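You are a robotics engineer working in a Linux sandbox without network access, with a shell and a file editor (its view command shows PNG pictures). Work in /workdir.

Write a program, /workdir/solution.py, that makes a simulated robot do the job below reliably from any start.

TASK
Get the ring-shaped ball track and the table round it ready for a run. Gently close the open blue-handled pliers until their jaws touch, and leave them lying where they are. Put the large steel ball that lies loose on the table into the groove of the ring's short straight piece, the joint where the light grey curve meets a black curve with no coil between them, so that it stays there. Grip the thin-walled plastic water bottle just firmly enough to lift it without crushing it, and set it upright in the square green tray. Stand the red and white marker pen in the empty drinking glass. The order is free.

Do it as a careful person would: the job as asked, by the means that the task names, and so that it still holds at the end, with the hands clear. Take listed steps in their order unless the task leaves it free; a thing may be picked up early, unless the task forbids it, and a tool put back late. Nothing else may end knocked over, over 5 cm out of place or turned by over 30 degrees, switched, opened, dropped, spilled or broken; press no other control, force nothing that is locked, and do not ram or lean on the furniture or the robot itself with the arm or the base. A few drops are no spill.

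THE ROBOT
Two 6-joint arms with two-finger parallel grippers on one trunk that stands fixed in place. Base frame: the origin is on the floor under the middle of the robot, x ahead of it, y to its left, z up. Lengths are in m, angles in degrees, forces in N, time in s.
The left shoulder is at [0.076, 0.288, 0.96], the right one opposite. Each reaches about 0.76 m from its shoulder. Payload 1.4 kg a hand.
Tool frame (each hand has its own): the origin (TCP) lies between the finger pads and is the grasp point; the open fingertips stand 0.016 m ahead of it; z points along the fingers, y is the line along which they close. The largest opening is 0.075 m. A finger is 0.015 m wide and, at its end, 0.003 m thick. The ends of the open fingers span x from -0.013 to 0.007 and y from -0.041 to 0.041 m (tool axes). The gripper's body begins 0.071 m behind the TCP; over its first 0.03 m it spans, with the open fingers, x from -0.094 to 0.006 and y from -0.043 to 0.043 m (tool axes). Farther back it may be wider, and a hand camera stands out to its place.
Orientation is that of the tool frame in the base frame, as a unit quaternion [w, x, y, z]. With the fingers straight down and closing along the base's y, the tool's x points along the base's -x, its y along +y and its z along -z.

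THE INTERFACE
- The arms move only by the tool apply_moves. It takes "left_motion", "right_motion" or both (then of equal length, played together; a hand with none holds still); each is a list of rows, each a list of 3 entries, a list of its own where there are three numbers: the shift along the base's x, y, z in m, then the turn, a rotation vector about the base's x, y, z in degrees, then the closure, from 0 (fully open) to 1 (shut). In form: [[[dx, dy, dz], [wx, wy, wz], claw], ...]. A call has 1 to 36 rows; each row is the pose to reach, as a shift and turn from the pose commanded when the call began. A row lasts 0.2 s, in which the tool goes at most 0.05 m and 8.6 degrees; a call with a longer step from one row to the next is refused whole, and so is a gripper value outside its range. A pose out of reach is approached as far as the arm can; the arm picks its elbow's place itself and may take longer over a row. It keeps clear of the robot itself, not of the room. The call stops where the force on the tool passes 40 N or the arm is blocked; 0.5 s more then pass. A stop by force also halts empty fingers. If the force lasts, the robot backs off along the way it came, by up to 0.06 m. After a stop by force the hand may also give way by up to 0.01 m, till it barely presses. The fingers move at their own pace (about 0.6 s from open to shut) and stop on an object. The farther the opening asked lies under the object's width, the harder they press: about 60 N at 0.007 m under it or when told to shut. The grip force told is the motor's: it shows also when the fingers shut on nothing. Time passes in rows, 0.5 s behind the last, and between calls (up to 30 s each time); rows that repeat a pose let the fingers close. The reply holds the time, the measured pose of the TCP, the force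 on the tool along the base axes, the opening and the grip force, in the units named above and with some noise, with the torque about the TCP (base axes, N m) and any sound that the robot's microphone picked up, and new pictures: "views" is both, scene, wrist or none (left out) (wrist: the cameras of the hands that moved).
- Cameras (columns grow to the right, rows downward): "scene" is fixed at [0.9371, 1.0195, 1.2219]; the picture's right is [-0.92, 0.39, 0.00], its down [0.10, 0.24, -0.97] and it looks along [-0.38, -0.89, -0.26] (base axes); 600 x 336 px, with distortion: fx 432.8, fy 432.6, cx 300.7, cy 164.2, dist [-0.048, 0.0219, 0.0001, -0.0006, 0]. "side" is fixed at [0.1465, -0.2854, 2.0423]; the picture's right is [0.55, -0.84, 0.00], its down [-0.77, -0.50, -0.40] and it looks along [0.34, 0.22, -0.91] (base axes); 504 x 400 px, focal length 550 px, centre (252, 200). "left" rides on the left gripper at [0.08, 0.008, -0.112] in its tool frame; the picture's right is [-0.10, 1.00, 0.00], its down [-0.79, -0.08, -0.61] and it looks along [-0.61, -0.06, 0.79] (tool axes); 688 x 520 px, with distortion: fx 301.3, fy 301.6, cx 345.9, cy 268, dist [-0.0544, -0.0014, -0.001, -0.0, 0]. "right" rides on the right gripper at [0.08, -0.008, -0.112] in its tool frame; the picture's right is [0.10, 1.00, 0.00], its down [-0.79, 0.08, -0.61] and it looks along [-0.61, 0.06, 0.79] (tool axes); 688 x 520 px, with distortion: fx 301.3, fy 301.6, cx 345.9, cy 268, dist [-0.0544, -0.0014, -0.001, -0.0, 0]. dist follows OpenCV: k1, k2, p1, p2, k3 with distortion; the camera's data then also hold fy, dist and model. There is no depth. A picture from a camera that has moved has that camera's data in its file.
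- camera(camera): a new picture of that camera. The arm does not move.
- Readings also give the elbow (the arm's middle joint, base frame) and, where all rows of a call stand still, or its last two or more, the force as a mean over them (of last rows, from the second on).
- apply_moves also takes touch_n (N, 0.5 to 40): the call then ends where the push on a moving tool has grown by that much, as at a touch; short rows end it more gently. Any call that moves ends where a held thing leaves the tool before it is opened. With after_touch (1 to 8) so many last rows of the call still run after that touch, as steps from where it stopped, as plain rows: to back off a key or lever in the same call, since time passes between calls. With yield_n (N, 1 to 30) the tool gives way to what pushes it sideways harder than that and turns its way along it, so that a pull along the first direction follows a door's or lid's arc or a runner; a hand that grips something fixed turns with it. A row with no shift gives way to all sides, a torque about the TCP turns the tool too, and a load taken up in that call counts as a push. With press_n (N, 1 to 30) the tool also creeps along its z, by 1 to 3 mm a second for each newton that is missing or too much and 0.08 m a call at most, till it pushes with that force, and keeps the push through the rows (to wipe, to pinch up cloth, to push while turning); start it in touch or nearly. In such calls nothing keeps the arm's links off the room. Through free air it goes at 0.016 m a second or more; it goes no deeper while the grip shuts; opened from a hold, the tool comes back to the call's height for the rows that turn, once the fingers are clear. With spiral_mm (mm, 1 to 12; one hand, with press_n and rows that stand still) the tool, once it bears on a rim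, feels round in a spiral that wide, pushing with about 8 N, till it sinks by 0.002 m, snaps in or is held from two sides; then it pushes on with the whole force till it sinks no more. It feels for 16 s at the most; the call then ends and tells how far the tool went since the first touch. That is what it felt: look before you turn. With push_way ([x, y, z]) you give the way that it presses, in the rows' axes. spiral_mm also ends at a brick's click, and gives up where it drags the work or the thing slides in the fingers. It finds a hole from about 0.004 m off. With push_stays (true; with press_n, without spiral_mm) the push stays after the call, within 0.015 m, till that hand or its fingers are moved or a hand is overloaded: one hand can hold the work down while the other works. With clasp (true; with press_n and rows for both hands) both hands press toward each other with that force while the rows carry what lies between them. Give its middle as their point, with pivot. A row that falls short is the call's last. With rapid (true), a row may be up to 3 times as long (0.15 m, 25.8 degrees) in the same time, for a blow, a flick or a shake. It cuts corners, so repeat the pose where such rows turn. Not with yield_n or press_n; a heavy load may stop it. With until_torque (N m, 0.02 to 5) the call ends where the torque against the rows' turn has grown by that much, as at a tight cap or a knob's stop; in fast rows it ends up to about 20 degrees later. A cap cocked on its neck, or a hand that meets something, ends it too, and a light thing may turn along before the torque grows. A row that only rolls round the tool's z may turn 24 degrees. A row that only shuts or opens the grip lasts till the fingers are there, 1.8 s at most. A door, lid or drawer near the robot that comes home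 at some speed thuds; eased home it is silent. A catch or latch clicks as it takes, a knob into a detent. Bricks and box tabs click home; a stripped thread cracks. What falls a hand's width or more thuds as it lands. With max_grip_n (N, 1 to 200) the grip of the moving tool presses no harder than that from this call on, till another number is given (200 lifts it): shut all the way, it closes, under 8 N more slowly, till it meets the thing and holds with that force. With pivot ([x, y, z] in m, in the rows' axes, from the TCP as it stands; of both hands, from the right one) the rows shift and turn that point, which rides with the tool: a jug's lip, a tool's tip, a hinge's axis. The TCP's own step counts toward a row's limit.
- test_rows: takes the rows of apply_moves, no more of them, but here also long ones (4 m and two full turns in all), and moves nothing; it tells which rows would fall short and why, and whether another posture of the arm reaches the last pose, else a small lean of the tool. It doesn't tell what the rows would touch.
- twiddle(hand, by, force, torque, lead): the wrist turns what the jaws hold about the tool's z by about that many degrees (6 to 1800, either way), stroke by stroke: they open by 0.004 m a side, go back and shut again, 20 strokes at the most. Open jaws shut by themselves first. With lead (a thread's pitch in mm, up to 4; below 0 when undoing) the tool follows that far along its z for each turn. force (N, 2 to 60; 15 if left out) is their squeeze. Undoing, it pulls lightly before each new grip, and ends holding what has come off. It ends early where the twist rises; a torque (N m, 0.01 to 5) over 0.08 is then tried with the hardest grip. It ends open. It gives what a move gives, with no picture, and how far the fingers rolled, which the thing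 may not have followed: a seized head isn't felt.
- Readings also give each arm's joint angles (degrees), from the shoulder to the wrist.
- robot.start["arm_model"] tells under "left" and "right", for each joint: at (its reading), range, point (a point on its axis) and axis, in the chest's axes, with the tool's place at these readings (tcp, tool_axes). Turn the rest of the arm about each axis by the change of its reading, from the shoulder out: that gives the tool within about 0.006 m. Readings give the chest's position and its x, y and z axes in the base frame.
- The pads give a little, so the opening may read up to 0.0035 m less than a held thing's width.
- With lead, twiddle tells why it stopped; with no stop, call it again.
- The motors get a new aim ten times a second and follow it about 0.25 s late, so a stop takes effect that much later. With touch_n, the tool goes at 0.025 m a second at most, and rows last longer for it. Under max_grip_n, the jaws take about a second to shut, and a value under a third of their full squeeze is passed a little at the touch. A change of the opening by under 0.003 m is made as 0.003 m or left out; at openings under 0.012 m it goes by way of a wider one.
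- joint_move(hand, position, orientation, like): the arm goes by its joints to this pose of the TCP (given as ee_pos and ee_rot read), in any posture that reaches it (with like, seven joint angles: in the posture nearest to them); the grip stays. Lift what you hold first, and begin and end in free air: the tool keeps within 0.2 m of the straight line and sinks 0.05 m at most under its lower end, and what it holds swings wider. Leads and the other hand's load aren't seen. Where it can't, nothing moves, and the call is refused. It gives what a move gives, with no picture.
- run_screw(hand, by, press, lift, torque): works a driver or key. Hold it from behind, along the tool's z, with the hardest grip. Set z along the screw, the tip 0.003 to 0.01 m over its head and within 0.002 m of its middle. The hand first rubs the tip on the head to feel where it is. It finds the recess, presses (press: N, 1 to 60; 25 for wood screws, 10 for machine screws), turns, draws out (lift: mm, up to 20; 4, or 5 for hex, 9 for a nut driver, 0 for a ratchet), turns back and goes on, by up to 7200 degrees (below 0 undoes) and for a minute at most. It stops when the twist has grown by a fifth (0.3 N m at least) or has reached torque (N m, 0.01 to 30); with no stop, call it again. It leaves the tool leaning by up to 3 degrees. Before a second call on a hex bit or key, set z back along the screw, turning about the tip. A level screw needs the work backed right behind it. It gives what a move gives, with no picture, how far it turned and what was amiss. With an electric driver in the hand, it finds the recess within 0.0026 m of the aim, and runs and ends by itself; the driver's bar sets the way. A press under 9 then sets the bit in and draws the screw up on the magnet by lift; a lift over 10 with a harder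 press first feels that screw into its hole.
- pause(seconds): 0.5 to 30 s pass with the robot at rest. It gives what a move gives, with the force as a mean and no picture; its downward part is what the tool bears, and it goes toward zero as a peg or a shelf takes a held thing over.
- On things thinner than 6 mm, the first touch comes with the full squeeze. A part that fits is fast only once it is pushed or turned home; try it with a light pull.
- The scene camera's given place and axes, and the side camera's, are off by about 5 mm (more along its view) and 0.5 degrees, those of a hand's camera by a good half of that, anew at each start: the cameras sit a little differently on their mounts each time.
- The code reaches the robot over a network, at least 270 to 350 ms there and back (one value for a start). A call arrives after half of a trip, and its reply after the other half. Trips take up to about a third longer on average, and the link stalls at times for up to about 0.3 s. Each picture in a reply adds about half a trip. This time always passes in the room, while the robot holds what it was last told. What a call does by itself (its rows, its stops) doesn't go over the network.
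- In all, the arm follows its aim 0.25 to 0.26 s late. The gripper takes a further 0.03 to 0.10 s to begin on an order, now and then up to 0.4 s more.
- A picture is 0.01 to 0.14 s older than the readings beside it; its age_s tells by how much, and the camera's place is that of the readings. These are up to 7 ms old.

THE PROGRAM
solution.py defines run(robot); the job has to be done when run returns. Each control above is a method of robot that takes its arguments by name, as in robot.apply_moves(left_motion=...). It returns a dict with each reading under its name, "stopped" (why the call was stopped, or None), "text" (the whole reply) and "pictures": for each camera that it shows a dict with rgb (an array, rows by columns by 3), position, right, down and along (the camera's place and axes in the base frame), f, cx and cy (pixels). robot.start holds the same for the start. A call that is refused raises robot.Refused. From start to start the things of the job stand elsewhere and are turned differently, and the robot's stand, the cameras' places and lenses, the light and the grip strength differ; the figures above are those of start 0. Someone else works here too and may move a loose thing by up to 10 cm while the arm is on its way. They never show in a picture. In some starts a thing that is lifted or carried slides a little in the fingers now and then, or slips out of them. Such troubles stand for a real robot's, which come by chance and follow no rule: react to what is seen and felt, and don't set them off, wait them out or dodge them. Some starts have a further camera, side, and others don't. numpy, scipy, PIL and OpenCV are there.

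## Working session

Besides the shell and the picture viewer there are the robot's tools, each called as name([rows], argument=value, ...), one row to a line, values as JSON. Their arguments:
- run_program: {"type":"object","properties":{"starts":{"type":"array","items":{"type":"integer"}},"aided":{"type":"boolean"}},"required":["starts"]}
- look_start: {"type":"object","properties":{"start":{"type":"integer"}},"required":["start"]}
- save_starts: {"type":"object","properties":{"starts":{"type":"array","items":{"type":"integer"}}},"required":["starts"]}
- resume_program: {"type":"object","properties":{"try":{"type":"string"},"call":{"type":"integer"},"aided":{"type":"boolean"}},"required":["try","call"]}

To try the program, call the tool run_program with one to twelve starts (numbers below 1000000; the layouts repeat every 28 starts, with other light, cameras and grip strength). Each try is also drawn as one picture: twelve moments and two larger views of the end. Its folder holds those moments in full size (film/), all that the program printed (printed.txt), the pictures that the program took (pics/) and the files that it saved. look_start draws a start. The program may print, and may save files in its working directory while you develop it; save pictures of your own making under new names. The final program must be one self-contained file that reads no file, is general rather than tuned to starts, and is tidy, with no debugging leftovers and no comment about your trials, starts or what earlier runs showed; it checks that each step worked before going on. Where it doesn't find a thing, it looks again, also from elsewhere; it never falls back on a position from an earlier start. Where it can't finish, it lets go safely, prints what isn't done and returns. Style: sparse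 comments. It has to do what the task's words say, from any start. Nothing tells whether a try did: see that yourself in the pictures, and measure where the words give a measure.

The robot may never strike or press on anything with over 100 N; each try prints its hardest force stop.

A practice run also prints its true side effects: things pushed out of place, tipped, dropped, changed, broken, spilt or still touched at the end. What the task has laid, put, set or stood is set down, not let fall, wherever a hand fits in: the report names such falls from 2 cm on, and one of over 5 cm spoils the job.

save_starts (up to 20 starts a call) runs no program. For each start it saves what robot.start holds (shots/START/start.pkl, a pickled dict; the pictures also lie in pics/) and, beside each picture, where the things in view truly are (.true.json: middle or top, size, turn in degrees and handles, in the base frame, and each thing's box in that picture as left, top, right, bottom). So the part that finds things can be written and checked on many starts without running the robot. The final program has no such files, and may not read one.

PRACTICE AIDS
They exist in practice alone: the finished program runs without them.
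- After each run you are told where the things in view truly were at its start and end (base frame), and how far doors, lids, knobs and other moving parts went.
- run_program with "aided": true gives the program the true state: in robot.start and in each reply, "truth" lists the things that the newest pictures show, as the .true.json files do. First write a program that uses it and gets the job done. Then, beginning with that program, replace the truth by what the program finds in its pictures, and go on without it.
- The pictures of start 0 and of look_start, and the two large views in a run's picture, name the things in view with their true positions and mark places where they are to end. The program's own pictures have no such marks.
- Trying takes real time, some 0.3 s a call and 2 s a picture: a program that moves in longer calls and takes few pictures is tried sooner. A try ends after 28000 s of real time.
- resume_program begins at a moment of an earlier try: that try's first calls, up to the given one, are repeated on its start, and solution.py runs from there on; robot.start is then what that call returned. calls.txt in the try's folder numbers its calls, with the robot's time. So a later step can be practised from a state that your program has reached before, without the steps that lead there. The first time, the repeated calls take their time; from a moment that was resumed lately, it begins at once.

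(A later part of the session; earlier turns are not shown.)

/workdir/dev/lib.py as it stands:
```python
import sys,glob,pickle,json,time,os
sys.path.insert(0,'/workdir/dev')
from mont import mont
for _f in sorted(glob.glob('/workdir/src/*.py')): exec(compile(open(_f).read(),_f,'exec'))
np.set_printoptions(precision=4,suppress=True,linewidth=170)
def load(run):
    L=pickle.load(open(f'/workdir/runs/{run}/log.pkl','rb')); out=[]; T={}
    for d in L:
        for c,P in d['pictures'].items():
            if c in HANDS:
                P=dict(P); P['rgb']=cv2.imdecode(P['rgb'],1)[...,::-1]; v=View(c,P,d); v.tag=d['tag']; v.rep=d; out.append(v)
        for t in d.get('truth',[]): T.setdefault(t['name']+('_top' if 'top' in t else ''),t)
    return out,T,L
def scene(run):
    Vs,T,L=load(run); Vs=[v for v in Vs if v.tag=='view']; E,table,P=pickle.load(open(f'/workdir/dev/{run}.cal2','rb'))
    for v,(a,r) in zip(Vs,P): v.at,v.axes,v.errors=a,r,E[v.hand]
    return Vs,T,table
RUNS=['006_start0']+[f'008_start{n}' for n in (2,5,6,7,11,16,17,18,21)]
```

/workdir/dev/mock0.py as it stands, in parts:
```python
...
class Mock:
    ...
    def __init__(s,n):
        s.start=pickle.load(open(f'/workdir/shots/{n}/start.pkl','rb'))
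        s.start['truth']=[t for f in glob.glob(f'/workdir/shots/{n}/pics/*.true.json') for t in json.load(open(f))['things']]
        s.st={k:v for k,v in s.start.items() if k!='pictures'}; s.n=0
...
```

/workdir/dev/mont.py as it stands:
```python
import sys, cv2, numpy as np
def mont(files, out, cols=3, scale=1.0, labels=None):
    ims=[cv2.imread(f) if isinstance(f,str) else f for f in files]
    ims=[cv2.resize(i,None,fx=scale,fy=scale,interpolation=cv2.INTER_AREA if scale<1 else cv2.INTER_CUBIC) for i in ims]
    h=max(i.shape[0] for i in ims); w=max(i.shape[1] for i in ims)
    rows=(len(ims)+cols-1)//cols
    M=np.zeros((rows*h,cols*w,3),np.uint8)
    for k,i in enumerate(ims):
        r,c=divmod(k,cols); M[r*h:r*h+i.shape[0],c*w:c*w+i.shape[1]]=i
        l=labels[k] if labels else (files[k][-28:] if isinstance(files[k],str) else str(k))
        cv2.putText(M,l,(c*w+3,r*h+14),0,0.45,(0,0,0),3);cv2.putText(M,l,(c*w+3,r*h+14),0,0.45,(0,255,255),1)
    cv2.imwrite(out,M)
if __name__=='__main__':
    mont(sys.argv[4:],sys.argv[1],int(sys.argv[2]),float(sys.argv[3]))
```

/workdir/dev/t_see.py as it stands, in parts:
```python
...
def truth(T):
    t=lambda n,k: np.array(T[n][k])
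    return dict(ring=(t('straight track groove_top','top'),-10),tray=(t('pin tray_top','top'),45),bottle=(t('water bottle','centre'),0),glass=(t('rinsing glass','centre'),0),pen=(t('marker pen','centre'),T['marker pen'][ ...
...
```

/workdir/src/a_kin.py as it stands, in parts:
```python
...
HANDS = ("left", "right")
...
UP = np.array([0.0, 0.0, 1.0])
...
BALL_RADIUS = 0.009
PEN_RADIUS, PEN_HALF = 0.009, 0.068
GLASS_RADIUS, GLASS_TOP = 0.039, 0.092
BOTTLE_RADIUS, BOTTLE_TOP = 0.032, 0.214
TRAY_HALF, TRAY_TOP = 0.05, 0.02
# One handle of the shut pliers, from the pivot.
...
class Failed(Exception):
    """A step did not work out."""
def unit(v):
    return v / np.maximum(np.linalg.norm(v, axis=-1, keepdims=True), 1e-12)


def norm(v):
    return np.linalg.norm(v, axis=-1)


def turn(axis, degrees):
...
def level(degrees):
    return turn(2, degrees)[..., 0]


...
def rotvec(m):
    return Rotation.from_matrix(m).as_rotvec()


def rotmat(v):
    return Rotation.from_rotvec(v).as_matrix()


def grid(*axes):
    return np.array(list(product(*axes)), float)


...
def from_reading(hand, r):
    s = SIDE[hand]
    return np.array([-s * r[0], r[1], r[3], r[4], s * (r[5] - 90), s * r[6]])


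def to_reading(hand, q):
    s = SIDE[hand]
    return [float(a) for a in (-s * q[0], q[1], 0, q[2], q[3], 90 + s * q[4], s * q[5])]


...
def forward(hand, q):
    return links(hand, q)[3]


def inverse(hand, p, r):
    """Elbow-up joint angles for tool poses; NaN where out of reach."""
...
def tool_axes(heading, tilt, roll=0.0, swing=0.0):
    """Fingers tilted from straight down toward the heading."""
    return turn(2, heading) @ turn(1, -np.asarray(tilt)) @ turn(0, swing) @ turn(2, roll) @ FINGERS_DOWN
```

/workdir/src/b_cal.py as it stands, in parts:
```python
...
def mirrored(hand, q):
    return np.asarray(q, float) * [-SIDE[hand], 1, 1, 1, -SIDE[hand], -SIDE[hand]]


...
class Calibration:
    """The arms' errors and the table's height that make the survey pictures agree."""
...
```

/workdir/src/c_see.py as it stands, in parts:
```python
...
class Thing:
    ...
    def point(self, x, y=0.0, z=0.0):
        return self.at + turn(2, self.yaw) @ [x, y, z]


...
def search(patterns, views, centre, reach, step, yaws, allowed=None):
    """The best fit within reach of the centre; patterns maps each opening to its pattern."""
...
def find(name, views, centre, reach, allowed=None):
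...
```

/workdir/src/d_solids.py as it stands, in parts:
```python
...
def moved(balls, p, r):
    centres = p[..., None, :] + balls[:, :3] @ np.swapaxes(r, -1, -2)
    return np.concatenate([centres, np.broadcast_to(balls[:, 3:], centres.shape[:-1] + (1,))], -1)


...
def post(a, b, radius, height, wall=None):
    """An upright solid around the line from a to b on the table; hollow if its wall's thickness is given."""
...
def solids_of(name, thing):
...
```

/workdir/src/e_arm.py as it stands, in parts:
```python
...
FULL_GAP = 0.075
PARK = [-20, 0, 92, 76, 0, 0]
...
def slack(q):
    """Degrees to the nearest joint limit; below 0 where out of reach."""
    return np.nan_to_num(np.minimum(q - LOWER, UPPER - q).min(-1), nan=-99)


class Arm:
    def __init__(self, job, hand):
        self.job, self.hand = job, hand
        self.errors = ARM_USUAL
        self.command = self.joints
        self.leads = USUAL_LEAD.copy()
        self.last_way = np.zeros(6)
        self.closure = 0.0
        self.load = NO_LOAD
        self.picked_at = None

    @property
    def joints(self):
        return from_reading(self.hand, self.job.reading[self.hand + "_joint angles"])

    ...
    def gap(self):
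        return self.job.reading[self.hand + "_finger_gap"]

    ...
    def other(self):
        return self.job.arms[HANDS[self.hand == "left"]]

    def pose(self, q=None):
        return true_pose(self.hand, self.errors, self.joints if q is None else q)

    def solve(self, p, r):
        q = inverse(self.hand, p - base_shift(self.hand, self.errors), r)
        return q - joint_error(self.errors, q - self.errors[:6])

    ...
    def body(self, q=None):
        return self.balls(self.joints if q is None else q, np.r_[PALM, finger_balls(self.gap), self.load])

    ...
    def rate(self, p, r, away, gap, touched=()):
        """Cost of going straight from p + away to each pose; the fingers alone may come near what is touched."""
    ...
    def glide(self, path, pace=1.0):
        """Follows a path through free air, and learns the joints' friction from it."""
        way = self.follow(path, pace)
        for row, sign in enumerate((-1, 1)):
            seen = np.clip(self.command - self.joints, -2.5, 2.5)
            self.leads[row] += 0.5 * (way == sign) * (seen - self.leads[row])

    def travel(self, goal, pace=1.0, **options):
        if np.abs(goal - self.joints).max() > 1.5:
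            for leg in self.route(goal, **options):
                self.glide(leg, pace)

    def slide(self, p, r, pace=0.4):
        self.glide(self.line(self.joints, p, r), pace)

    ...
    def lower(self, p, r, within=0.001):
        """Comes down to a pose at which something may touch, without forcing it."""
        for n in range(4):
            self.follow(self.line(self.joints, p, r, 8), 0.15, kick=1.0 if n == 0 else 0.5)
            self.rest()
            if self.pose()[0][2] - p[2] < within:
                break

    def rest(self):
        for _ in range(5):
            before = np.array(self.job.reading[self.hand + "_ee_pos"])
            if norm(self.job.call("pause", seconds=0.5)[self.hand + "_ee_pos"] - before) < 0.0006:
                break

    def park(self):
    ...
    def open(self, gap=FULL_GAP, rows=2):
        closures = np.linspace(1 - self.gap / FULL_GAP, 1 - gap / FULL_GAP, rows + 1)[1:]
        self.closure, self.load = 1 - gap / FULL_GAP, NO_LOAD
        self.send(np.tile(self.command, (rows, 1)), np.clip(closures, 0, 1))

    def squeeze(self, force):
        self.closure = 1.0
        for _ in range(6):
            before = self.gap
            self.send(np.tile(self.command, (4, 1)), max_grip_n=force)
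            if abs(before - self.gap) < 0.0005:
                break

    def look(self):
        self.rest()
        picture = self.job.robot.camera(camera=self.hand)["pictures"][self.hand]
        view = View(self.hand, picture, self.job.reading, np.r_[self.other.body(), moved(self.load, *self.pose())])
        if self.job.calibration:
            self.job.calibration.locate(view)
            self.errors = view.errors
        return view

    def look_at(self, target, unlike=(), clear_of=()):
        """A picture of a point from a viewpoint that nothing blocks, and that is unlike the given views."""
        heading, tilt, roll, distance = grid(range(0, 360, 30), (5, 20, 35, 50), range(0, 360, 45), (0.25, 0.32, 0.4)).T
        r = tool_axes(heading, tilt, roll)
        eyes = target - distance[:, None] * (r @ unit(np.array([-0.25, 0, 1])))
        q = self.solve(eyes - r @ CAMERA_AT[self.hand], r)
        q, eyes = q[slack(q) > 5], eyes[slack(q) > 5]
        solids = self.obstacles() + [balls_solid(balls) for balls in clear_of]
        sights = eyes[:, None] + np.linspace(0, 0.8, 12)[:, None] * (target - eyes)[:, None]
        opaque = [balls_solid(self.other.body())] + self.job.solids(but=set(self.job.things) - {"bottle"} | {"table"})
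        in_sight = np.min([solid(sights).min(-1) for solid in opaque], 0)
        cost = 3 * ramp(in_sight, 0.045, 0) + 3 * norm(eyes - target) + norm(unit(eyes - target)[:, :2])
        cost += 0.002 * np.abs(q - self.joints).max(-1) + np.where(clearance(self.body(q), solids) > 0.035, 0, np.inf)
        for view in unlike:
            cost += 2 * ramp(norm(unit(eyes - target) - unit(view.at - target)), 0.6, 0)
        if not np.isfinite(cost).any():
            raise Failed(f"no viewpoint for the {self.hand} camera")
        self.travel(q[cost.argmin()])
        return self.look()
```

View /workdir/start0/pics/000_side.png

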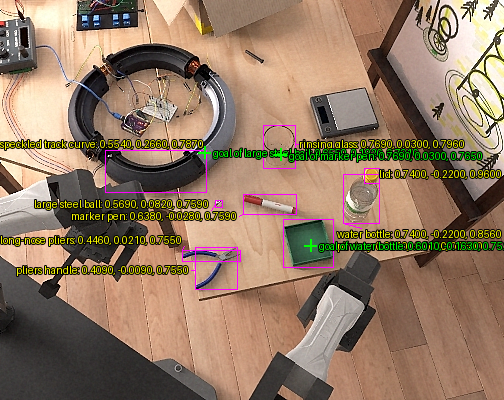

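View /workdir/start0/pics/000_scene.png

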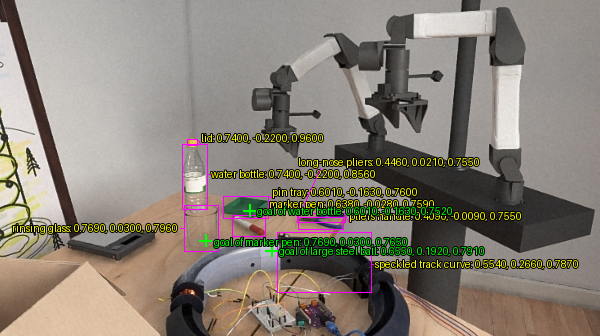

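```bash
cd /workdir; cat dev/x7.py | head -60; cat dev/t_see.py; python3 -c "
import json
d=json.load(open('shots/0/pics/000_side.true.json'))
for t in d['things']: print({k:v for k,v in t.items() if k!='box'})
"; ls shots/0/pics
```

```text
WATCHDOG=500
A=np.array([21,30,62,60,20,-95.])
PARK=np.array([-20,0,92,76,0,0.])
def mir(h,q): return q*np.array([-SIDE[h],1,1,1,-SIDE[h],-SIDE[h]])
def run(robot):
    b=Rec(robot)
    def jm(h,q):
        p,r=forward(h,q); b.joint_move(hand=h,position=p.tolist(),orientation=Rotation.from_matrix(r).as_quat(scalar_first=True).tolist(),like=to_reading(h,q))
    try:
        for h in HANDS: jm(h,mir(h,PARK))
        b.tag='view'; h='right'
        S=np.array([[60,5,86,81,-48,86],[48,43,49,51,-33,105],[21,34,56,64,23,-95],[9,-10,121,11,28,-107]],float)
        for q in S: jm(h,q); b.camera(camera=h); b.pause(seconds=2); b.camera(camera=h)
        for k in (.75,.5,.25,0): jm(h,S[2]+k*(S[3]-S[2])); b.pause(seconds=1); b.camera(camera=h)
        jm(h,S[3]); b.pause(seconds=1); b.camera(camera=h)
        jm(h,S[1]); b.pause(seconds=1); b.camera(camera=h)
        jm(h,S[0]); b.pause(seconds=1); b.camera(camera=h)
    finally: b.save()
exec(open('/workdir/dev/lib.py').read())
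def truth(T):
    t=lambda n,k: np.array(T[n][k])
    return dict(ring=(t('straight track groove_top','top'),-10),tray=(t('pin tray_top','top'),45),bottle=(t('water bottle','centre'),0),glass=(t('rinsing glass','centre'),0),pen=(t('marker pen','centre'),T['marker pen']['yaw']),pliers=(t('pliers handle','pivot'),-32.5),ball=(t('large steel ball','centre'),0))
if __name__=='__main__':
  for run in sys.argv[1:] or RUNS:
    Vs,T,tb=scene(run); G=truth(T); out={}; t0=time.time(); tm=[]
    for n in KINDS: out[n]=find(n,Vs,np.array([.6,0,tb]),.33,(lambda p:norm(p-out['pliers'].point(.015))>.03) if n=='ball' else None); tm.append(round(time.time()-t0,1))
    ok=[n for n in out if out[n] is not None and norm((out[n].at-G[n][0])[:2])<0.03]
    A=np.array([complex(*out[n].at[:2]) for n in ok if n!='ring']); B=np.array([complex(*G[n][0][:2]) for n in ok if n!='ring'])
    k=np.vdot(A-A.mean(),B-B.mean())/np.vdot(A-A.mean(),A-A.mean())
    print(run,'scale %.4f rot %.2f shift'%(abs(k),np.degrees(np.angle(k))),np.round((B.mean()-A.mean())*1e3,1),tm)
    s=''
    for n,o in out.items():
        if o is None: s+=f' {n}:None'; continue
        e=((complex(*o.at[:2])-A.mean())*k+B.mean()-complex(*G[n][0][:2]))*1e3*np.exp(-1j*np.radians(G[n][1]))
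        s+=f' {n}:{o.score:.2f}({e.real:.1f},{e.imag:.1f}'+(f',{(o.yaw+np.degrees(np.angle(k))-G[n][1]+180)%360-180:.1f}' if KINDS[n].turns else '')+(f',o{o.opening}' if n=='pliers' else '')+')'
    print('   ',s); pickle.dump(out,open(f'/workdir/dev/{run}.things','wb'))
{'name': 'pliers handle', 'centre': [0.409, -0.009, 0.755], 'moves': 'turns', 'axis': [0.0, 0.0, 1.0], 'pivot': [0.457, -0.007, 0.755], 'now': 25.0, 'shut_open': [0.0, 30.0]}
{'name': 'large steel ball', 'centre': [0.569, 0.082, 0.759], 'size': [0.018, 0.018, 0.018], 'yaw': 27.0, 'tilt': 0, 'foot_top_z': [0.75, 0.768]}
{'name': 'straight track groove', 'top': [0.655, 0.192, 0.791], 'size': [0.04, 0.017], 'yaw': -10.0}
{'name': 'water bottle', 'centre': [0.74, -0.22, 0.856], 'size': [0.064, 0.064, 0.213], 'yaw': -77.0, 'tilt': 0, 'foot_top_z': [0.75, 0.963]}
{'name': 'pin tray', 'top': [0.601, -0.163, 0.752], 'size': [0.094, 0.094], 'yaw': -135.0}
{'name': 'marker pen', 'centre': [0.638, -0.028, 0.759], 'size': [0.135, 0.02, 0.018], 'yaw': 108.0, 'tilt': 0, 'foot_top_z': [0.75, 0.768]}
{'name': 'rinsing glass', 'centre': [0.769, 0.03, 0.796], 'size': [0.08, 0.078, 0.092], 'yaw': -38.0, 'tilt': 0, 'foot_top_z': [0.75, 0.842]}
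{'name': 'pin tray', 'centre': [0.601, -0.163, 0.76], 'size': [0.1, 0.1, 0.02], 'yaw': -135.0, 'tilt': 0, 'foot_top_z': [0.75, 0.77]}
{'name': 'long-nose pliers', 'centre': [0.446, 0.021, 0.755], 'size': [0.14, 0.04, 0.014], 'yaw': -45.0, 'tilt': 0, 'foot_top_z': [0.748, 0.762]}
{'name': 'lid', 'centre': [0.74, -0.22, 0.96], 'size': [0.032, 0.032, 0.013], 'yaw': -78.0, 'tilt': 0, 'foot_top_z': [0.953, 0.966]}
{'name': 'speckled track curve', 'centre': [0.554, 0.266, 0.787], 'size': [0.108, 0.252, 0.074], 'yaw': -135.0, 'tilt': 0, 'foot_top_z': [0.75, 0.824]}
000_left.json
000_left.png
000_left.true.json
000_right.json
000_right.png
000_right.true.json
000_scene.json
000_scene.png
000_scene.true.json
000_side.json
000_side.png
000_side.true.json
```

```bash
cd /workdir; cat > dev/truth.py <<'E'
def shot_truth(n):
    T={}
    for f in sorted(glob.glob(f'/workdir/shots/{n}/pics/*.true.json')):
        for t in json.load(open(f))['things']: T.setdefault(t['name']+('_top' if 'top' in t else ''),t)
    return T
def true_things(T,table=.75):
    def xy(n,k): return np.r_[T[n][k][:2],table]
    out={}
    def put(name,f):
        try: out[name]=f()
        except KeyError: pass
    put('ring',lambda:Thing(xy('straight track groove_top','top'),T['straight track groove_top']['yaw']))
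    put('tray',lambda:Thing(xy('pin tray_top','top'),T['pin tray_top']['yaw']))
    put('bottle',lambda:Thing(xy('water bottle','centre')))
    put('glass',lambda:Thing(xy('rinsing glass','centre')))
    put('pen',lambda:Thing(xy('marker pen','centre'),T['marker pen']['yaw']))
    put('pliers',lambda:Thing(xy('pliers handle','pivot'),-32.5,opening=T['pliers handle']['now']))
    put('ball',lambda:Thing(xy('large steel ball','centre')))
    return out
E
cat > /tmp/a.py <<'E'
exec(open('/workdir/dev/lib.py').read()); exec(open('/workdir/dev/truth.py').read())
for n in range(28):
    t=true_things(shot_truth(n))
    print(n,' '.join(f"{k}({v.at[0]:.2f},{v.at[1]:.2f}"+(f",{v.yaw:.0f})" if k=='pen' else ')') for k,v in t.items()))
E
python3 /tmp/a.py
```

```text
0 ring(0.66,0.19) tray(0.60,-0.16) bottle(0.74,-0.22) glass(0.77,0.03) pen(0.64,-0.03,108) pliers(0.46,-0.01) ball(0.57,0.08)
1 ring(0.62,0.16) tray(0.57,-0.20) bottle(0.74,-0.23) glass(0.64,-0.03) pen(0.46,-0.13,29) pliers(0.42,-0.04) ball(0.53,0.08)
2 ring(0.58,0.19) tray(0.53,-0.16) bottle(0.67,-0.21) glass(0.60,0.04) pen(0.47,0.04,-46) pliers(0.39,-0.01) ball(0.50,0.10)
3 ring(0.69,0.16) tray(0.64,-0.20) bottle(0.80,-0.12) glass(0.70,-0.00) pen(0.58,-0.11,-156) pliers(0.49,-0.04) ball(0.57,0.06)
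4 ring(0.66,0.19) tray(0.60,-0.16) bottle(0.75,-0.04) glass(0.67,0.05) pen(0.46,-0.08,-40) pliers(0.46,-0.01) ball(0.59,0.12)
5 ring(0.62,0.23) tray(0.57,-0.13) bottle(0.75,-0.10) glass(0.69,0.06) pen(0.51,0.05,138) pliers(0.42,0.03) ball(0.53,0.16)
6 ring(0.69,0.16) tray(0.64,-0.20) bottle(0.75,-0.08) glass(0.67,-0.01) pen(0.60,-0.05,132) pliers(0.49,-0.04) ball(0.60,0.08)
7 ring(0.62,0.23) tray(0.57,-0.13) bottle(0.78,-0.12) glass(0.71,0.03) pen(0.49,-0.06,-156) pliers(0.42,0.03) ball(0.51,0.13)
8 ring(0.62,0.23) tray(0.57,-0.13) bottle(0.69,-0.02) glass(0.58,0.05) pen(0.42,-0.05,-36) pliers(0.42,0.03) ball(0.50,0.12)
9 ring(0.58,0.19) tray(0.53,-0.16) bottle(0.72,-0.10) glass(0.62,-0.05) pen(0.35,-0.08,131) pliers(0.39,-0.01) ball(0.49,0.11)
10 ring(0.58,0.19) tray(0.53,-0.16) bottle(0.63,-0.10) glass(0.59,0.02) pen(0.49,-0.08,-145) pliers(0.39,-0.01) ball(0.52,0.10)
11 ring(0.66,0.19) tray(0.60,-0.16) bottle(0.77,-0.15) glass(0.77,0.00) pen(0.51,-0.11,44) pliers(0.46,-0.01) ball(0.56,0.08)
12 ring(0.69,0.16) tray(0.64,-0.20) bottle(0.74,-0.10) glass(0.71,0.02) pen(0.50,-0.14,137) pliers(0.49,-0.04) ball(0.63,0.06)
13 ring(0.66,0.19) tray(0.60,-0.16) bottle(0.78,-0.20) glass(0.74,-0.04) pen(0.47,-0.09,-34) pliers(0.46,-0.01) ball(0.56,0.08)
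14 ring(0.62,0.23) tray(0.57,-0.13) bottle(0.73,-0.14) glass(0.72,0.05) pen(0.47,-0.07,-165) pliers(0.42,0.03) ball(0.54,0.15)
15 ring(0.62,0.23) tray(0.57,-0.13) bottle(0.72,-0.13) glass(0.59,0.08) pen(0.52,-0.03,30) pliers(0.42,0.03) ball(0.51,0.14)
16 ring(0.62,0.23) tray(0.57,-0.13) bottle(0.75,0.02) glass(0.57,0.06) pen(0.47,-0.06,28) pliers(0.42,0.03) ball(0.53,0.12)
17 ring(0.66,0.19) tray(0.60,-0.16) bottle(0.81,-0.17) glass(0.73,0.01) pen(0.59,-0.04,-42) pliers(0.46,-0.01) ball(0.54,0.10)
18 ring(0.66,0.19) tray(0.60,-0.16) bottle(0.74,-0.13) glass(0.78,-0.01) pen(0.58,-0.06,44) pliers(0.46,-0.01) ball(0.55,0.07)
19 ring(0.62,0.16) tray(0.57,-0.20) bottle(0.77,-0.15) glass(0.62,0.00) pen(0.40,-0.12,-48) pliers(0.42,-0.04) ball(0.54,0.06)
20 ring(0.66,0.19) tray(0.60,-0.16) bottle(0.72,-0.03) glass(0.61,0.01) pen(0.53,-0.10,52) pliers(0.46,-0.01) ball(0.58,0.12)
21 ring(0.66,0.19) tray(0.60,-0.16) bottle(0.77,0.00) glass(0.63,0.05) pen(0.52,-0.06,-135) pliers(0.46,-0.01) ball(0.54,0.09)
22 ring(0.66,0.12) tray(0.60,-0.23) bottle(0.81,-0.26) glass(0.63,-0.03) pen(0.53,-0.15,-114) pliers(0.46,-0.08) ball(0.57,0.06)
23 ring(0.66,0.12) tray(0.60,-0.23) bottle(0.81,-0.23) glass(0.73,-0.16) pen(0.59,-0.06,33) pliers(0.46,-0.08) ball(0.56,0.04)
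24 ring(0.62,0.16) tray(0.57,-0.20) bottle(0.79,-0.21) glass(0.61,-0.00) pen(0.48,-0.14,19) pliers(0.42,-0.04) ball(0.53,0.04)
25 ring(0.69,0.16) tray(0.64,-0.20) bottle(0.77,-0.25) glass(0.69,-0.04) pen(0.54,-0.12,-128) pliers(0.49,-0.04) ball(0.61,0.07)
26 ring(0.58,0.19) tray(0.53,-0.16) bottle(0.75,-0.10) glass(0.56,0.04) pen(0.45,-0.06,-135) pliers(0.39,-0.01) ball(0.48,0.08)
27 ring(0.66,0.19) tray(0.60,-0.16) bottle(0.75,-0.07) glass(0.62,0.03) pen(0.52,-0.06,-135) pliers(0.46,-0.01) ball(0.58,0.11)
```

```bash
cd /workdir; cat > /tmp/t_sub.py <<'E'
exec(open('/workdir/dev/lib.py').read())
# which subsets of survey poses find everything, and single views
import itertools
subs={'A':[1,5],'B':[2,4],'C':[1,4,5],'D':[0,3,6],'E':[1,3,5]}
res={k:{n:[] for n in KINDS} for k in subs}
for run in RUNS[:7]:
    Vs,T,tb=scene(run); G=pickle.load(open(f'/workdir/dev/{run}.things','rb'))
    assert len(Vs)==14
    for k,s in subs.items():
        V=[Vs[i+7*h] for i in s for h in (0,1)]
        for n in KINDS:
            if n=='ring': continue
            t=search(KINDS[n].patterns,V,G[n].at+[.03,.02,0],.14,0.003 if KINDS[n].turns else 0.0015,np.arange(0,max(KINDS[n].turns,1),5))
            res[k][n].append((t.score,norm(t.at-G[n].at)*1e3))
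for k in subs:
    print(k,subs[k],' '.join(f"{n}: {min(a for a,b in r):.2f} e{max(b for a,b in r):.0f}" for n,r in res[k].items() if r))
E
OMP_NUM_THREADS=1 timeout 550 python3 /tmp/t_sub.py
```

```text
A [1, 5] tray: 0.57 e3 bottle: 0.64 e2 glass: 0.61 e1 pen: 0.68 e3 pliers: 0.76 e3 ball: 0.76 e1
B [2, 4] tray: 0.45 e3 bottle: 0.64 e2 glass: 0.25 e1 pen: 0.53 e2 pliers: 0.52 e3 ball: 0.68 e1
C [1, 4, 5] tray: 0.55 e3 bottle: 0.59 e2 glass: 0.41 e1 pen: 0.65 e3 pliers: 0.78 e3 ball: 0.73 e1
D [0, 3, 6] tray: 0.46 e3 bottle: 0.53 e6 glass: 0.27 e1 pen: 0.54 e3 pliers: 0.73 e3 ball: 0.68 e1
E [1, 3, 5] tray: 0.52 e3 bottle: 0.61 e2 glass: 0.38 e1 pen: 0.61 e3 pliers: 0.75 e3 ball: 0.72 e1
```

```bash
cd /workdir
cat > src/f_job.py <<'E'


# ---------------------------------------------------------------- the scene

OVERVIEW = [[48, 43, 49, 51, -33, 105], [21, 34, 56, 64, 23, -95]]
SURVEY = [[60, 5, 86, 81, -48, 86], OVERVIEW[0], [12, 22, 69, 47, 9, 107], [30, 0, 95, 65, 0, 0],
          [35, 30, 60, 75, 0, -45], OVERVIEW[1], [9, -10, 121, 11, 28, -107]]
TRUNK = post(np.array([0, -0.4, 0]), np.array([0, 0.4, 0]), 0.12, 0.88)


class Moved(Failed):
    """A thing is not where it was last seen."""


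class Job:
    def __init__(self, robot):
        self.robot, self.reading = robot, robot.start
        self.calibration, self.things = None, {}
        self.arms = {hand: Arm(self, hand) for hand in HANDS}

    def call(self, name, **arguments):
        try:
            self.reading = getattr(self.robot, name)(**arguments)
        except self.robot.Refused as refusal:
            raise Failed(f"{name} was refused: {refusal}")
        return self.reading

    def thing(self, name):
        if name not in self.things:
            raise Failed(f"the {name} is not in sight")
        return self.things[name]

    def solids(self, but=()):
        table = [] if "table" in but else [lambda points: points[..., 2] - self.calibration.table]
        return table + [TRUNK] + [solid for name, thing in self.things.items() if name not in but
                                  for solid in solids_of(name, thing)]

    def pictures_from(self, postures):
        views = []
        for arm in self.arms.values():
            arm.park()
        for arm in self.arms.values():
            for q in postures:
                arm.glide(np.linspace(arm.joints, mirrored(arm.hand, q), 24))
                views.append(arm.look())
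            arm.glide(np.linspace(arm.joints, mirrored(arm.hand, PARK), 24))
        return views

    def calibrate(self):
        for _ in range(3):
            self.calibration = None
            self.calibration = Calibration(self.pictures_from(SURVEY))
            if self.calibration.support > 400:
                break
        for arm in self.arms.values():
            arm.errors = self.calibration.errors[arm.hand]

    def look_round(self):
        views = self.pictures_from(OVERVIEW)
        middle = np.array([0.6, 0, self.calibration.table])
        self.things = {}
        for name in KINDS:
            others = self.solids(but=("table",))
            allowed = (lambda points: np.min([solid(points + 0.004 * UP) for solid in others], 0) > 0.005) if name == "ball" else None
            thing = find(name, views, middle, 0.33, allowed)
            if thing:
                self.things[name] = thing
        return views

    def confirm(self, name, views, p, r):
        """Finds a thing anew near its known place, and moves a pose along with it."""
        old = self.thing(name)
        new = find(name, views, old.at, 0.012)
        period = KINDS[name].turns or 360
        turned = new and (new.yaw - old.yaw + period / 2) % period - period / 2
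        if not new or norm(new.at - old.at) > 0.012 or abs(turned) > 8:
            raise Moved(f"the {name} is not where it was")
        self.things[name] = new
        return new.at + turn(2, turned) @ (p - old.at), turn(2, turned) @ r


def cheapest(costs, what):
    if not np.isfinite(costs).any():
        raise Failed(f"no way to {what}")
    return np.unravel_index(np.argmin(costs), np.shape(costs))


def over_table(job, centre, r, gap, lift=0.0007):
    """Tool positions that have a point between the fingers and the fingertips just over the table."""
    tips = grid([-0.008, 0.007], [-gap / 2 - 0.003, gap / 2 + 0.003], [0.016])
    depth = (centre[..., 2] + (r[..., 2, :] @ tips.T).min(-1) - job.calibration.table - lift) / r[..., 2, 2]
    return centre - depth[..., None] * r[..., 2]


def come_down(arm, name, centre, r, gap):
    """Brings the open fingers down round a point of a thing on the table, after a close look at it."""
    job = arm.job
    arm.open(gap)
    arm.approach(over_table(job, centre, r, gap) + HOVER * UP, r)
    centre, r = job.confirm(name, [arm.look()], centre, r)
    p = over_table(job, centre, r, gap)
    arm.reach(p + 0.022 * UP, r)
    arm.lower(p, r)
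    return centre, r


def pick_up(arm, name, centre, r, width, force):
    centre, r = come_down(arm, name, centre, r, width + 0.018)
    arm.open(width + 0.006)
    arm.lower(over_table(arm.job, centre, r, width + 0.006), r)
    arm.squeeze(force)
    if not width - 0.005 < arm.gap < width + 0.004:
        raise Failed(f"the fingers missed the {name}")
    return arm.job.things.pop(name)
E
cat > src/g_tasks.py <<'E'


# ---------------------------------------------------------------- the four tasks

HOVER = 0.06


def close_pliers(job):
    pliers, arms = job.thing("pliers"), list(job.arms.values())
    around, tilt = grid((0, 180), range(-10, 45, 5)).T
    r = tool_axes(pliers.yaw + around, tilt)
    # The fingers meet the handles with their rear edges, where the open handles still fit between them.
    centre = pliers.point(-0.016, 0, 0.005)
    p = over_table(job, centre, r, FULL_GAP)
    costs = [arm.rate(p, r, HOVER * UP, FULL_GAP, ["pliers"]) + np.abs(tilt) / 30 for arm in arms]
    hand, k = cheapest(costs, "reach the pliers")
    arm = arms[hand]
    come_down(arm, "pliers", centre, r[k], FULL_GAP)
    for force in (6, 12):
        arm.squeeze(force)
    arm.open(rows=4)
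    arm.back_out()
    arm.look()


def seat_ball(job):
    ball, ring, arms = job.thing("ball"), job.thing("ring"), list(job.arms.values())
    width = 2 * BALL_RADIUS
    around, tilt, lean = grid((0, 180), range(-20, 50, 5), (15, 20, 25, 30)).T
    # The groove opens toward the inside of the ring, and the hand leans the same way.
    over_groove = turn(2, ring.yaw) @ turn(0, -lean) @ tool_axes(around, tilt)
    mouth = ring.point(0, 0.0025, 0.066)
    release = [arm.rate(mouth - 0.009 * over_groove[..., 2], over_groove, 0.04 * UP, width + 0.008, ["ring"])
               + np.abs(tilt) / 40 + np.abs(lean - 25) / 20 for arm in arms]
    heading, tilt, roll = grid(range(-90, 91, 15), range(0, 45, 5), (-90, -60, -30, 0, 30, 60, 90)).T
    r = tool_axes(heading, tilt, roll)
    centre = ball.point(0, 0, BALL_RADIUS)
    costs = [arm.rate(over_table(job, centre, r, width + 0.018), r, HOVER * UP, width + 0.018, ["ball"]) + tilt / 30
             + 5 * np.abs(r[:, 2, 1]) + np.abs(roll) / 300 + cost.min() for arm, cost in zip(arms, release)]
    hand, k = cheapest(costs, "bring the ball to the groove")
    arm = arms[hand]
    ball = pick_up(arm, "ball", centre, r[k], width, 15)
    p, r = arm.pose()
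    depth = (ball.at[2] + BALL_RADIUS - p[2]) / r[2, 2]
    arm.hold(np.array([[0, 0, depth, BALL_RADIUS]]))
    arm.back_out()
    r = over_groove[release[hand].argmin()]
    arm.approach(mouth - depth * r[:, 2] + 0.04 * UP, r)
    mouth, r = job.confirm("ring", [arm.look()], mouth, r)
    p = mouth - depth * r[:, 2]
    arm.reach(p + 0.008 * UP, r)
    arm.lower(p, r)
    arm.look()
    arm.open(width + 0.008, rows=4)
    arm.rest()
    arm.back_out()
    arm.look()


def in_glass(glass, held_at, held_axes):
    """Tool poses that stand the pen in the glass, the ways out of them and their costs; held_at and held_axes
    place the pen's lower end in the tool frame."""
    heading, ahead, aside = grid(range(-90, 91, 10), (-10, 0, 8, 15, 22), (-12, 0, 12)).T
    axes = turn(2, heading) @ turn(1, ahead) @ turn(0, aside)
    along = axes[..., 2]
    foot = glass.point(0, 0, GLASS_FLOOR) - 0.04 * along * [1, 1, 0]
    r = axes @ held_axes.T
    return foot - r @ held_at, r, 0.1 * unit(along + UP), np.abs(ahead - 10) / 20 + np.abs(aside) / 15


def pen_grips(pen, end, reach, pitch, lean):
    """The point to grip and the tool's axes, for a pen whose given end is to point down."""
    axes = turn(2, pen.yaw + 90 * (1 + end)) @ turn(1, 90) @ turn(2, lean)
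    centre = pen.at + PEN_RADIUS * UP + (reach - PEN_HALF)[..., None] * axes[..., 2]
    return centre, axes @ tool_axes(0, 90 + pitch)


def plan_pen(job, pen):
    glass, arms = job.thing("glass"), list(job.arms.values())
    holds = grid((0.095, 0.108, 0.12), (-30, -20, -10, 0, 10, 20, 30, 40))
    upright = np.full((len(arms), len(holds)), np.inf)
    for (hand, arm), (k, (reach, pitch)) in product(enumerate(arms), enumerate(holds)):
        axes = tool_axes(0, 90 + pitch).T
        p, r, away, cost = in_glass(glass, 0.01 * UP - reach * axes[:, 2], axes)
        upright[hand, k] = np.min(arm.rate(p, r, away, 0.04) + cost)
    end, k, lean = grid((-1, 1), range(len(holds)), (-20, -10, 0, 10, 20)).T
    reach, pitch = holds[k.astype(int)].T
    centre, r = pen_grips(pen, end, reach, pitch, lean)
    gap = 2 * PEN_RADIUS + 0.018
    costs = [arm.rate(over_table(job, centre, r, gap), r, HOVER * UP, gap, ["pen"]) + cost[k.astype(int)]
             + np.abs(pitch) / 40 + np.abs(lean) / 12 + 10 * reach for arm, cost in zip(arms, upright)]
    hand, n = cheapest(costs, "bring the pen to the glass")
    print('   pen plan', arms[hand].hand, end[n], reach[n], pitch[n], lean[n], round(costs[hand][n], 2))
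    return arms[hand], centre[n], r[n], reach[n], pitch[n]


def stand_pen(job):
    arm, centre, r, reach, pitch = plan_pen(job, job.thing("pen"))
    pen = pick_up(arm, "pen", centre, r, 2 * PEN_RADIUS, 25)
    p, r = arm.pose()
    along = level(pen.yaw) * -np.sign(level(pen.yaw) @ r[:, 0])
    held_at = r.T @ (pen.point(0, 0, PEN_RADIUS) - PEN_HALF * along - p) * [1, 0, 1]
    along = unit(r.T @ along * [1, 0, 1])
    held_axes = np.c_[np.cross([0, 1, 0], along), [0, 1, 0], along]
    arm.hold(moved(PEN_BALLS, held_at, held_axes))
    arm.back_out()
    p, r, away, cost = in_glass(job.thing("glass"), held_at, held_axes)
    k, = cheapest(arm.rate(p, r, away, 0.04) + cost, "reach the glass")
    p, r, away = p[k], r[k], away[k]
    arm.approach(p + away, r)
    view = arm.other.look_at(job.thing("glass").point(0, 0, GLASS_TOP))
    p, r = job.confirm("glass", [view], p, r)
    arm.reach(p + 0.88 * away, r, within=0.003)
    arm.slide(p + 0.1 * away, r, 0.3)
    arm.lower(p, r, within=0.002)
    arm.other.look()
    arm.open(0.045, rows=5)
    arm.rest()
    arm.back_out()
    arm.other.look()


def bottle_grips(bottle):
    heading, tilt, height, depth = grid(range(-90, 91, 5), (70, 75, 80), (0.1, 0.112), (-0.008, 0, 0.006)).T
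    r = tool_axes(heading, tilt)
    p = bottle.at + height[:, None] * UP - depth[:, None] * r[..., 2]
    return p, r, -0.075 * level(heading), 40 * (depth + 0.008) + (80 - tilt) / 20


def in_tray(tray, bottle, p, r):
    """The grip carried over to the tray, turned to every heading."""
    spin = turn(2, np.arange(-90, 91, 5))
    return tray.at + spin @ (p - bottle.at), spin @ r


def plan_bottle(job):
    bottle, tray = job.thing("bottle"), job.thing("tray")
    p, r, away, cost = bottle_grips(bottle)
    options = [(c, arm, k) for arm in job.arms.values()
               for k, c in enumerate(arm.rate(p, r, away, FULL_GAP, ["bottle"]) + cost) if np.isfinite(c)]
    plans = []
    for c, arm, k in sorted(options, key=lambda option: option[0])[:60]:
        p1, r1 = in_tray(tray, bottle, p[k], r[k])
        back = -0.06 * unit(r1[..., 2] * [1, 1, 0])
        costs = c + np.maximum(arm.rate(p1, r1, back, FULL_GAP, ["bottle"]), arm.rate(p1, r1, 0.04 * UP, FULL_GAP, ["bottle"]))
        plans.append((costs.min(), arm, p[k], r[k], away[k]))
    k, = cheapest([plan[0] for plan in plans], "bring the bottle to the tray")
    print('   bottle plan', plans[k][1].hand, round(plans[k][0], 2), plans[k][2] - bottle.at, plans[k][3][:, 2])
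    return plans[k][1:]


def move_bottle(job):
    arm, p, r, away = plan_bottle(job)
    arm.open()
    arm.approach(p + away, r)
    arm.look()
    view = arm.other.look_at(job.thing("bottle").point(0, 0, BOTTLE_TOP), clear_of=[arm.body(arm.solve(p, r))])
    p, r = job.confirm("bottle", [view], p, r)
    arm.reach(p + 0.6 * away, r)
    arm.reach(p, r, within=0.002, pace=0.25)
    arm.squeeze(BOTTLE_FORCE)
    arm.look()
    if not 2 * BOTTLE_RADIUS - 0.01 < arm.gap < 2 * BOTTLE_RADIUS + 0.004:
        raise Failed("the fingers missed the bottle")
    bottle = job.things.pop("bottle")
    p, r = arm.pose()
    arm.hold(moved(BOTTLE_BALLS, r.T @ (bottle.at - p), r.T))
    arm.reach(p + 0.04 * UP, r, within=0.004, pace=0.2)
    arm.other.look()
    p, r = in_tray(job.thing("tray"), bottle, p, r)
    back = -0.06 * unit(r[..., 2] * [1, 1, 0])
    k, = cheapest(np.maximum(arm.rate(p, r, back, FULL_GAP), arm.rate(p, r, 0.04 * UP, FULL_GAP))
                  + norm(r[..., 2] - arm.pose()[1][:, 2]) / 2, "reach the tray")
    p, r, back = p[k], r[k], back[k]
    arm.travel(arm.solve(p + 0.04 * UP, r), pace=0.35, straight=True, safe=0.015)
    arm.reach(p + 0.03 * UP, r, within=0.003, pace=0.2)
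    arm.other.look_at(job.thing("tray").at)
    arm.lower(p - 0.008 * UP, r, within=0.011)
    arm.open(rows=4)
    arm.rest()
    arm.way_out = p + back + 0.003 * UP, r
    arm.back_out()
    arm.other.look()
E
python3 - <<'E'
import re
s=open('/workdir/src/e_arm.py').read()
s=s.replace("        self.picked_at = None\n","        self.picked_at = self.way_out = None\n")
s=s.replace('''    def slide(self, p, r, pace=0.4):''','''    def approach(self, p, r):
        """Goes to a pose in free air, to which the hand returns when it backs out."""
        self.travel(self.solve(p, r))
        self.way_out = p, r

    def back_out(self):
        way_out, self.way_out = self.way_out, None
        if way_out:
            self.slide(*way_out, 0.3)

    def hold(self, load):
        self.load, self.picked_at = load, self.pose()

    def slide(self, p, r, pace=0.4):''')
open('/workdir/src/e_arm.py','w').write(s)
s=open('/workdir/src/a_kin.py').read()
s=s.replace("GLASS_RADIUS, GLASS_TOP = 0.039, 0.092","GLASS_RADIUS, GLASS_TOP, GLASS_FLOOR = 0.039, 0.092, 0.015")
s=s.replace("BOTTLE_RADIUS, BOTTLE_TOP = 0.032, 0.214","BOTTLE_RADIUS, BOTTLE_TOP = 0.032, 0.214\nBOTTLE_FORCE = 6")
open('/workdir/src/a_kin.py','w').write(s)
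E
cat > dev/mock.py <<'E'
# kinematic mock: perfect arms, perception replaced by truth. usage: mock.py tasks starts...
exec(open('/workdir/dev/lib.py').read()); exec(open('/workdir/dev/truth.py').read())
import types
class Mock:
    class Refused(Exception): pass
    def __init__(s,n):
        s.start=pickle.load(open(f'/workdir/shots/{n}/start.pkl','rb')); s.st={k:v for k,v in s.start.items() if k!='pictures'}
        s.st.update(stopped=None); s.q={h:from_reading(h,s.st[h+'_joint angles']) for h in HANDS}; s.n=0; s.rows=0; s.width=0; s.trace=[]
    def rep(s):
        s.n+=1
        for h in HANDS: s.st[h+'_joint angles']=to_reading(h,s.q[h]); s.st[h+'_ee_pos']=forward(h,s.q[h])[0].tolist()
        return dict(s.st,pictures={})
    def joint_move(s,hand,position,orientation,like): s.q[hand]=from_reading(hand,like); return s.rep()
    def pause(s,seconds): return s.rep()
    def camera(s,camera): return dict(pictures={camera:s.start['pictures'][camera]})
    def apply_moves(s,**k):
        for h in HANDS:
            rows=k.get(h+'_motion')
            if not rows: continue
            assert 1<=len(rows)<=36,len(rows)
            p0,r0=forward(h,s.q[h]); pl,rl=p0,r0
            for d,w,c in rows:
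                p,r=p0+d,rotmat(np.radians(w))@r0
                assert norm(p-pl)<=.05 and np.degrees(norm(rotvec(r@rl.T)))<=8.6 and 0<=c<=1,(p-pl,np.degrees(norm(rotvec(r@rl.T))),c)
                pl,rl=p,r; q=inverse(h,p,r); s.rows+=1
                if slack(q)<-2: print('   ROW SHORT',q)
                if np.isfinite(q).all(): s.q[h]=q
                s.trace.append((h,s.q[h]))
            s.st[h+'_finger_gap']=max(FULL_GAP*(1-c),s.width if c==1 else 0)
        return s.rep()
def mockjob(n):
    m=Mock(n); job=Job(m); job.calibration=types.SimpleNamespace(table=.75,errors={h:ARM_USUAL for h in HANDS},locate=lambda v:None)
    job.things=true_things(shot_truth(n)); job.confirm=lambda name,views,p,r:(p,r)
    for a in job.arms.values(): a.park()
    return m,job
if __name__=='__main__':
  for n in map(int,sys.argv[2:] or range(28)):
    m,job=mockjob(n)
    for name,task,w in (('pliers',close_pliers,.036),('ball',seat_ball,.018),('pen',stand_pen,.018),('bottle',move_bottle,.064)):
        if name not in sys.argv[1] and sys.argv[1]!='all': continue
        t=time.time(); m.width=w; c=m.n; rows=m.rows
        try:
            task(job); res='ok'
            if name=='bottle': job.things['bottle']=Thing(job.things['tray'].at)
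            for a in job.arms.values(): a.park()
        except Failed as e:
            res='FAILED '+str(e)
            for a in job.arms.values(): a.load=NO_LOAD; m.q[a.hand]=a.command=mirrored(a.hand,PARK); job.reading=m.rep()
        print(n,name,res,'calls',m.n-c,'rows',m.rows-rows,'%.1fs'%(time.time()-t),flush=True)
E
OMP_NUM_THREADS=1 timeout 500 python3 dev/mock.py all 0 1 2
```

```text
0 pliers ok calls 20 rows 82 0.1s
0 ball ok calls 34 rows 114 0.5s
0 pen FAILED no way to bring the pen to the glass calls 2 rows 0 0.5s
   bottle plan right 0.36 [0.    0.    0.112] [ 0.8925  0.4162 -0.1736]
0 bottle FAILED no viewpoint for the left camera calls 5 rows 23 2.1s
1 pliers ok calls 16 rows 74 0.1s
1 ball ok calls 29 rows 138 0.6s
   pen plan right -1.0 0.108 0.0 0.0 1.38
1 pen ok calls 32 rows 175 3.5s
   bottle plan right 0.36 [0.    0.    0.112] [ 0.8529  0.4924 -0.1736]
1 bottle FAILED no viewpoint for the left camera calls 5 rows 23 2.1s
2 pliers ok calls 20 rows 81 0.1s
2 ball ok calls 30 rows 144 0.7s
   pen plan right 1.0 0.108 0.0 -10.0 2.01
2 pen ok calls 37 rows 231 3.4s
   bottle plan right 0.36 [0.    0.    0.112] [ 0.8529  0.4924 -0.1736]
2 bottle ok calls 33 rows 204 2.6s
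```

```bash
cd /workdir; python3 - <<'E'
s=open('/workdir/src/e_arm.py').read()
s=s.replace("(5, 20, 35, 50), range(0, 360, 45), (0.25, 0.32, 0.4)).T","(5, 20, 35, 50, 65), range(0, 360, 45), (0.25, 0.32, 0.42, 0.55)).T")
open('/workdir/src/e_arm.py','w').write(s)
E
(OMP_NUM_THREADS=1 timeout 560 python3 dev/mock.py all $(seq 0 13) > /tmp/m1.txt &  OMP_NUM_THREADS=1 timeout 560 python3 dev/mock.py all $(seq 14 27) > /tmp/m2.txt; wait); cat /tmp/m1.txt /tmp/m2.txt | grep -v "pliers ok\|ball ok" | cut -c1-110
```

```text
0 pen FAILED no way to bring the pen to the glass calls 2 rows 0 0.5s
   bottle plan right 0.36 [0.    0.    0.112] [ 0.8925  0.4162 -0.1736]
0 bottle ok calls 35 rows 209 2.8s
   pen plan right -1.0 0.108 0.0 0.0 1.38
1 pen ok calls 34 rows 209 3.8s
   bottle plan right 0.36 [0.    0.    0.112] [ 0.8529  0.4924 -0.1736]
1 bottle ok calls 34 rows 210 3.0s
   pen plan right 1.0 0.108 0.0 -10.0 2.01
2 pen ok calls 37 rows 233 3.5s
   bottle plan right 0.36 [0.    0.    0.112] [ 0.8529  0.4924 -0.1736]
2 bottle ok calls 31 rows 171 2.6s
   pen plan left -1.0 0.12 -10.0 20.0 3.36
3 pen ok calls 32 rows 201 2.5s
   bottle plan right 0.85 [-0.0054 -0.002   0.1136] [ 0.9077  0.3304 -0.2588]
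3 bottle ok calls 31 rows 173 1.1s
4 pliers FAILED no way to reach the pliers calls 2 rows 0 0.0s
   pen plan right -1.0 0.108 0.0 0.0 1.18
4 pen ok calls 36 rows 183 3.1s
   bottle plan right 0.43 [0.    0.    0.112] [ 0.9811  0.0858 -0.1736]
4 bottle ok calls 33 rows 203 3.1s
   pen plan right -1.0 0.108 0.0 -10.0 2.01
5 pen ok calls 34 rows 213 2.6s
   bottle plan right 0.36 [0.    0.    0.112] [ 0.7544  0.633  -0.1736]
5 bottle ok calls 31 rows 185 2.4s
   pen plan right -1.0 0.108 0.0 -20.0 2.85
6 pen ok calls 34 rows 220 3.2s
   bottle plan right 0.85 [-0.0041 -0.0041  0.1136] [ 0.683   0.683  -0.2588]
6 bottle ok calls 31 rows 198 2.2s
   pen plan left -1.0 0.108 -10.0 0.0 1.45
7 pen ok calls 33 rows 213 2.3s
   bottle plan right 0.36 [0.    0.    0.112] [ 0.8529  0.4924 -0.1736]
7 bottle ok calls 31 rows 184 2.5s
   pen plan right -1.0 0.108 0.0 0.0 1.18
8 pen ok calls 35 rows 177 3.5s
   bottle plan right 0.77 [-0.0015 -0.0057  0.113 ] [ 0.2549  0.9513 -0.1736]
8 bottle ok calls 33 rows 220 2.4s
   pen plan right 1.0 0.108 0.0 0.0 1.18
9 pen ok calls 33 rows 197 3.5s
   bottle plan right 0.36 [0.    0.    0.112] [ 0.6964  0.6964 -0.1736]
9 bottle ok calls 34 rows 215 2.6s
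   pen plan left -1.0 0.108 0.0 10.0 2.08
10 pen ok calls 33 rows 200 3.9s
   bottle plan right 0.36 [0.    0.    0.112] [ 0.9513 -0.2549 -0.1736]
10 bottle ok calls 33 rows 197 3.9s
   pen plan right -1.0 0.108 10.0 0.0 2.84
11 pen ok calls 32 rows 189 1.0s
   bottle plan right 0.36 [0.    0.    0.112] [ 0.7544  0.633  -0.1736]
11 bottle ok calls 33 rows 209 2.5s
   pen plan right -1.0 0.108 0.0 0.0 1.32
12 pen ok calls 34 rows 227 2.6s
   bottle plan right 0.36 [0.    0.    0.112] [ 0.8925 -0.4162 -0.1736]
12 bottle ok calls 33 rows 192 3.5s
   pen plan right -1.0 0.108 0.0 0.0 1.22
13 pen ok calls 33 rows 201 1.9s
   bottle plan right 0.36 [0.    0.    0.112] [ 0.8925  0.4162 -0.1736]
13 bottle ok calls 32 rows 206 2.7s
   pen plan left -1.0 0.12 -10.0 0.0 2.0
14 pen ok calls 33 rows 215 2.3s
   bottle plan right 0.36 [0.    0.    0.112] [ 0.8067  0.5649 -0.1736]
14 bottle ok calls 33 rows 182 2.7s
   pen plan left 1.0 0.108 -20.0 0.0 1.68
15 pen ok calls 33 rows 202 3.8s
   bottle plan right 0.36 [0.    0.    0.112] [ 0.7544  0.633  -0.1736]
15 bottle ok calls 35 rows 210 2.6s
   pen plan left 1.0 0.108 0.0 0.0 1.27
16 pen ok calls 33 rows 205 3.8s
   bottle plan left 0.81 [ 0.006  -0.0051  0.1106] [ 0.7544 -0.633  -0.1736]
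16 bottle FAILED no clear way for the left arm calls 18 rows 78 3.2s
   pen plan right 1.0 0.108 0.0 -10.0 2.04
17 pen ok calls 33 rows 220 1.9s
   bottle plan right 0.67 [-0.0054 -0.0025  0.113 ] [ 0.8925  0.4162 -0.1736]
17 bottle ok calls 33 rows 220 1.3s
18 pen FAILED no way to bring the pen to the glass calls 2 rows 0 0.3s
   bottle plan right 0.36 [0.    0.    0.112] [ 0.4924  0.8529 -0.1736]
18 bottle ok calls 31 rows 181 2.4s
   pen plan right -1.0 0.108 0.0 0.0 1.18
19 pen ok calls 33 rows 197 3.5s
   bottle plan right 0.36 [0.    0.    0.112] [ 0.7544  0.633  -0.1736]
19 bottle ok calls 31 rows 188 2.5s
   pen plan right -1.0 0.108 20.0 0.0 5.65
20 pen ok calls 35 rows 219 4.1s
   bottle plan right 0.83 [-0.0041 -0.0041  0.1136] [ 0.683   0.683  -0.2588]
20 bottle ok calls 32 rows 210 2.3s
   pen plan right 1.0 0.12 20.0 0.0 2.68
21 pen ok calls 35 rows 211 3.3s
   bottle plan right 1.77 [-0.0056 -0.002   0.113 ] [ 0.9254  0.3368 -0.1736]
21 bottle ok calls 33 rows 211 0.4s
   pen plan right 1.0 0.108 20.0 0.0 3.01
22 pen ok calls 34 rows 218 3.4s
   bottle plan right 0.36 [0.    0.    0.112] [ 0.8925  0.4162 -0.1736]
22 bottle ok calls 33 rows 212 2.4s
23 pen FAILED no way to bring the pen to the glass calls 2 rows 0 1.2s
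   bottle plan right 0.68 [-0.0051 -0.003   0.113 ] [ 0.8529  0.4924 -0.1736]
23 bottle ok calls 34 rows 215 2.4s
   pen plan right -1.0 0.095 0.0 0.0 2.26
24 pen ok calls 33 rows 200 3.5s
   bottle plan right 0.36 [0.    0.    0.112] [ 0.8925  0.4162 -0.1736]
24 bottle ok calls 33 rows 213 2.7s
   pen plan right 1.0 0.12 20.0 0.0 2.86
25 pen ok calls 34 rows 205 2.9s
   bottle plan right 0.36 [0.    0.    0.112] [ 0.8925  0.4162 -0.1736]
25 bottle ok calls 33 rows 203 2.5s
   pen plan left -1.0 0.108 0.0 10.0 2.01
26 pen ok calls 33 rows 196 4.0s
   bottle plan right 0.36 [0.    0.    0.112] [ 0.7544  0.633  -0.1736]
26 bottle ok calls 33 rows 214 2.5s
   pen plan left -1.0 0.108 0.0 20.0 2.85
27 pen ok calls 33 rows 196 3.5s
   bottle plan right 0.4 [0.    0.    0.112] [ 0.9811 -0.0858 -0.1736]
27 bottle ok calls 34 rows 204 3.3s
```

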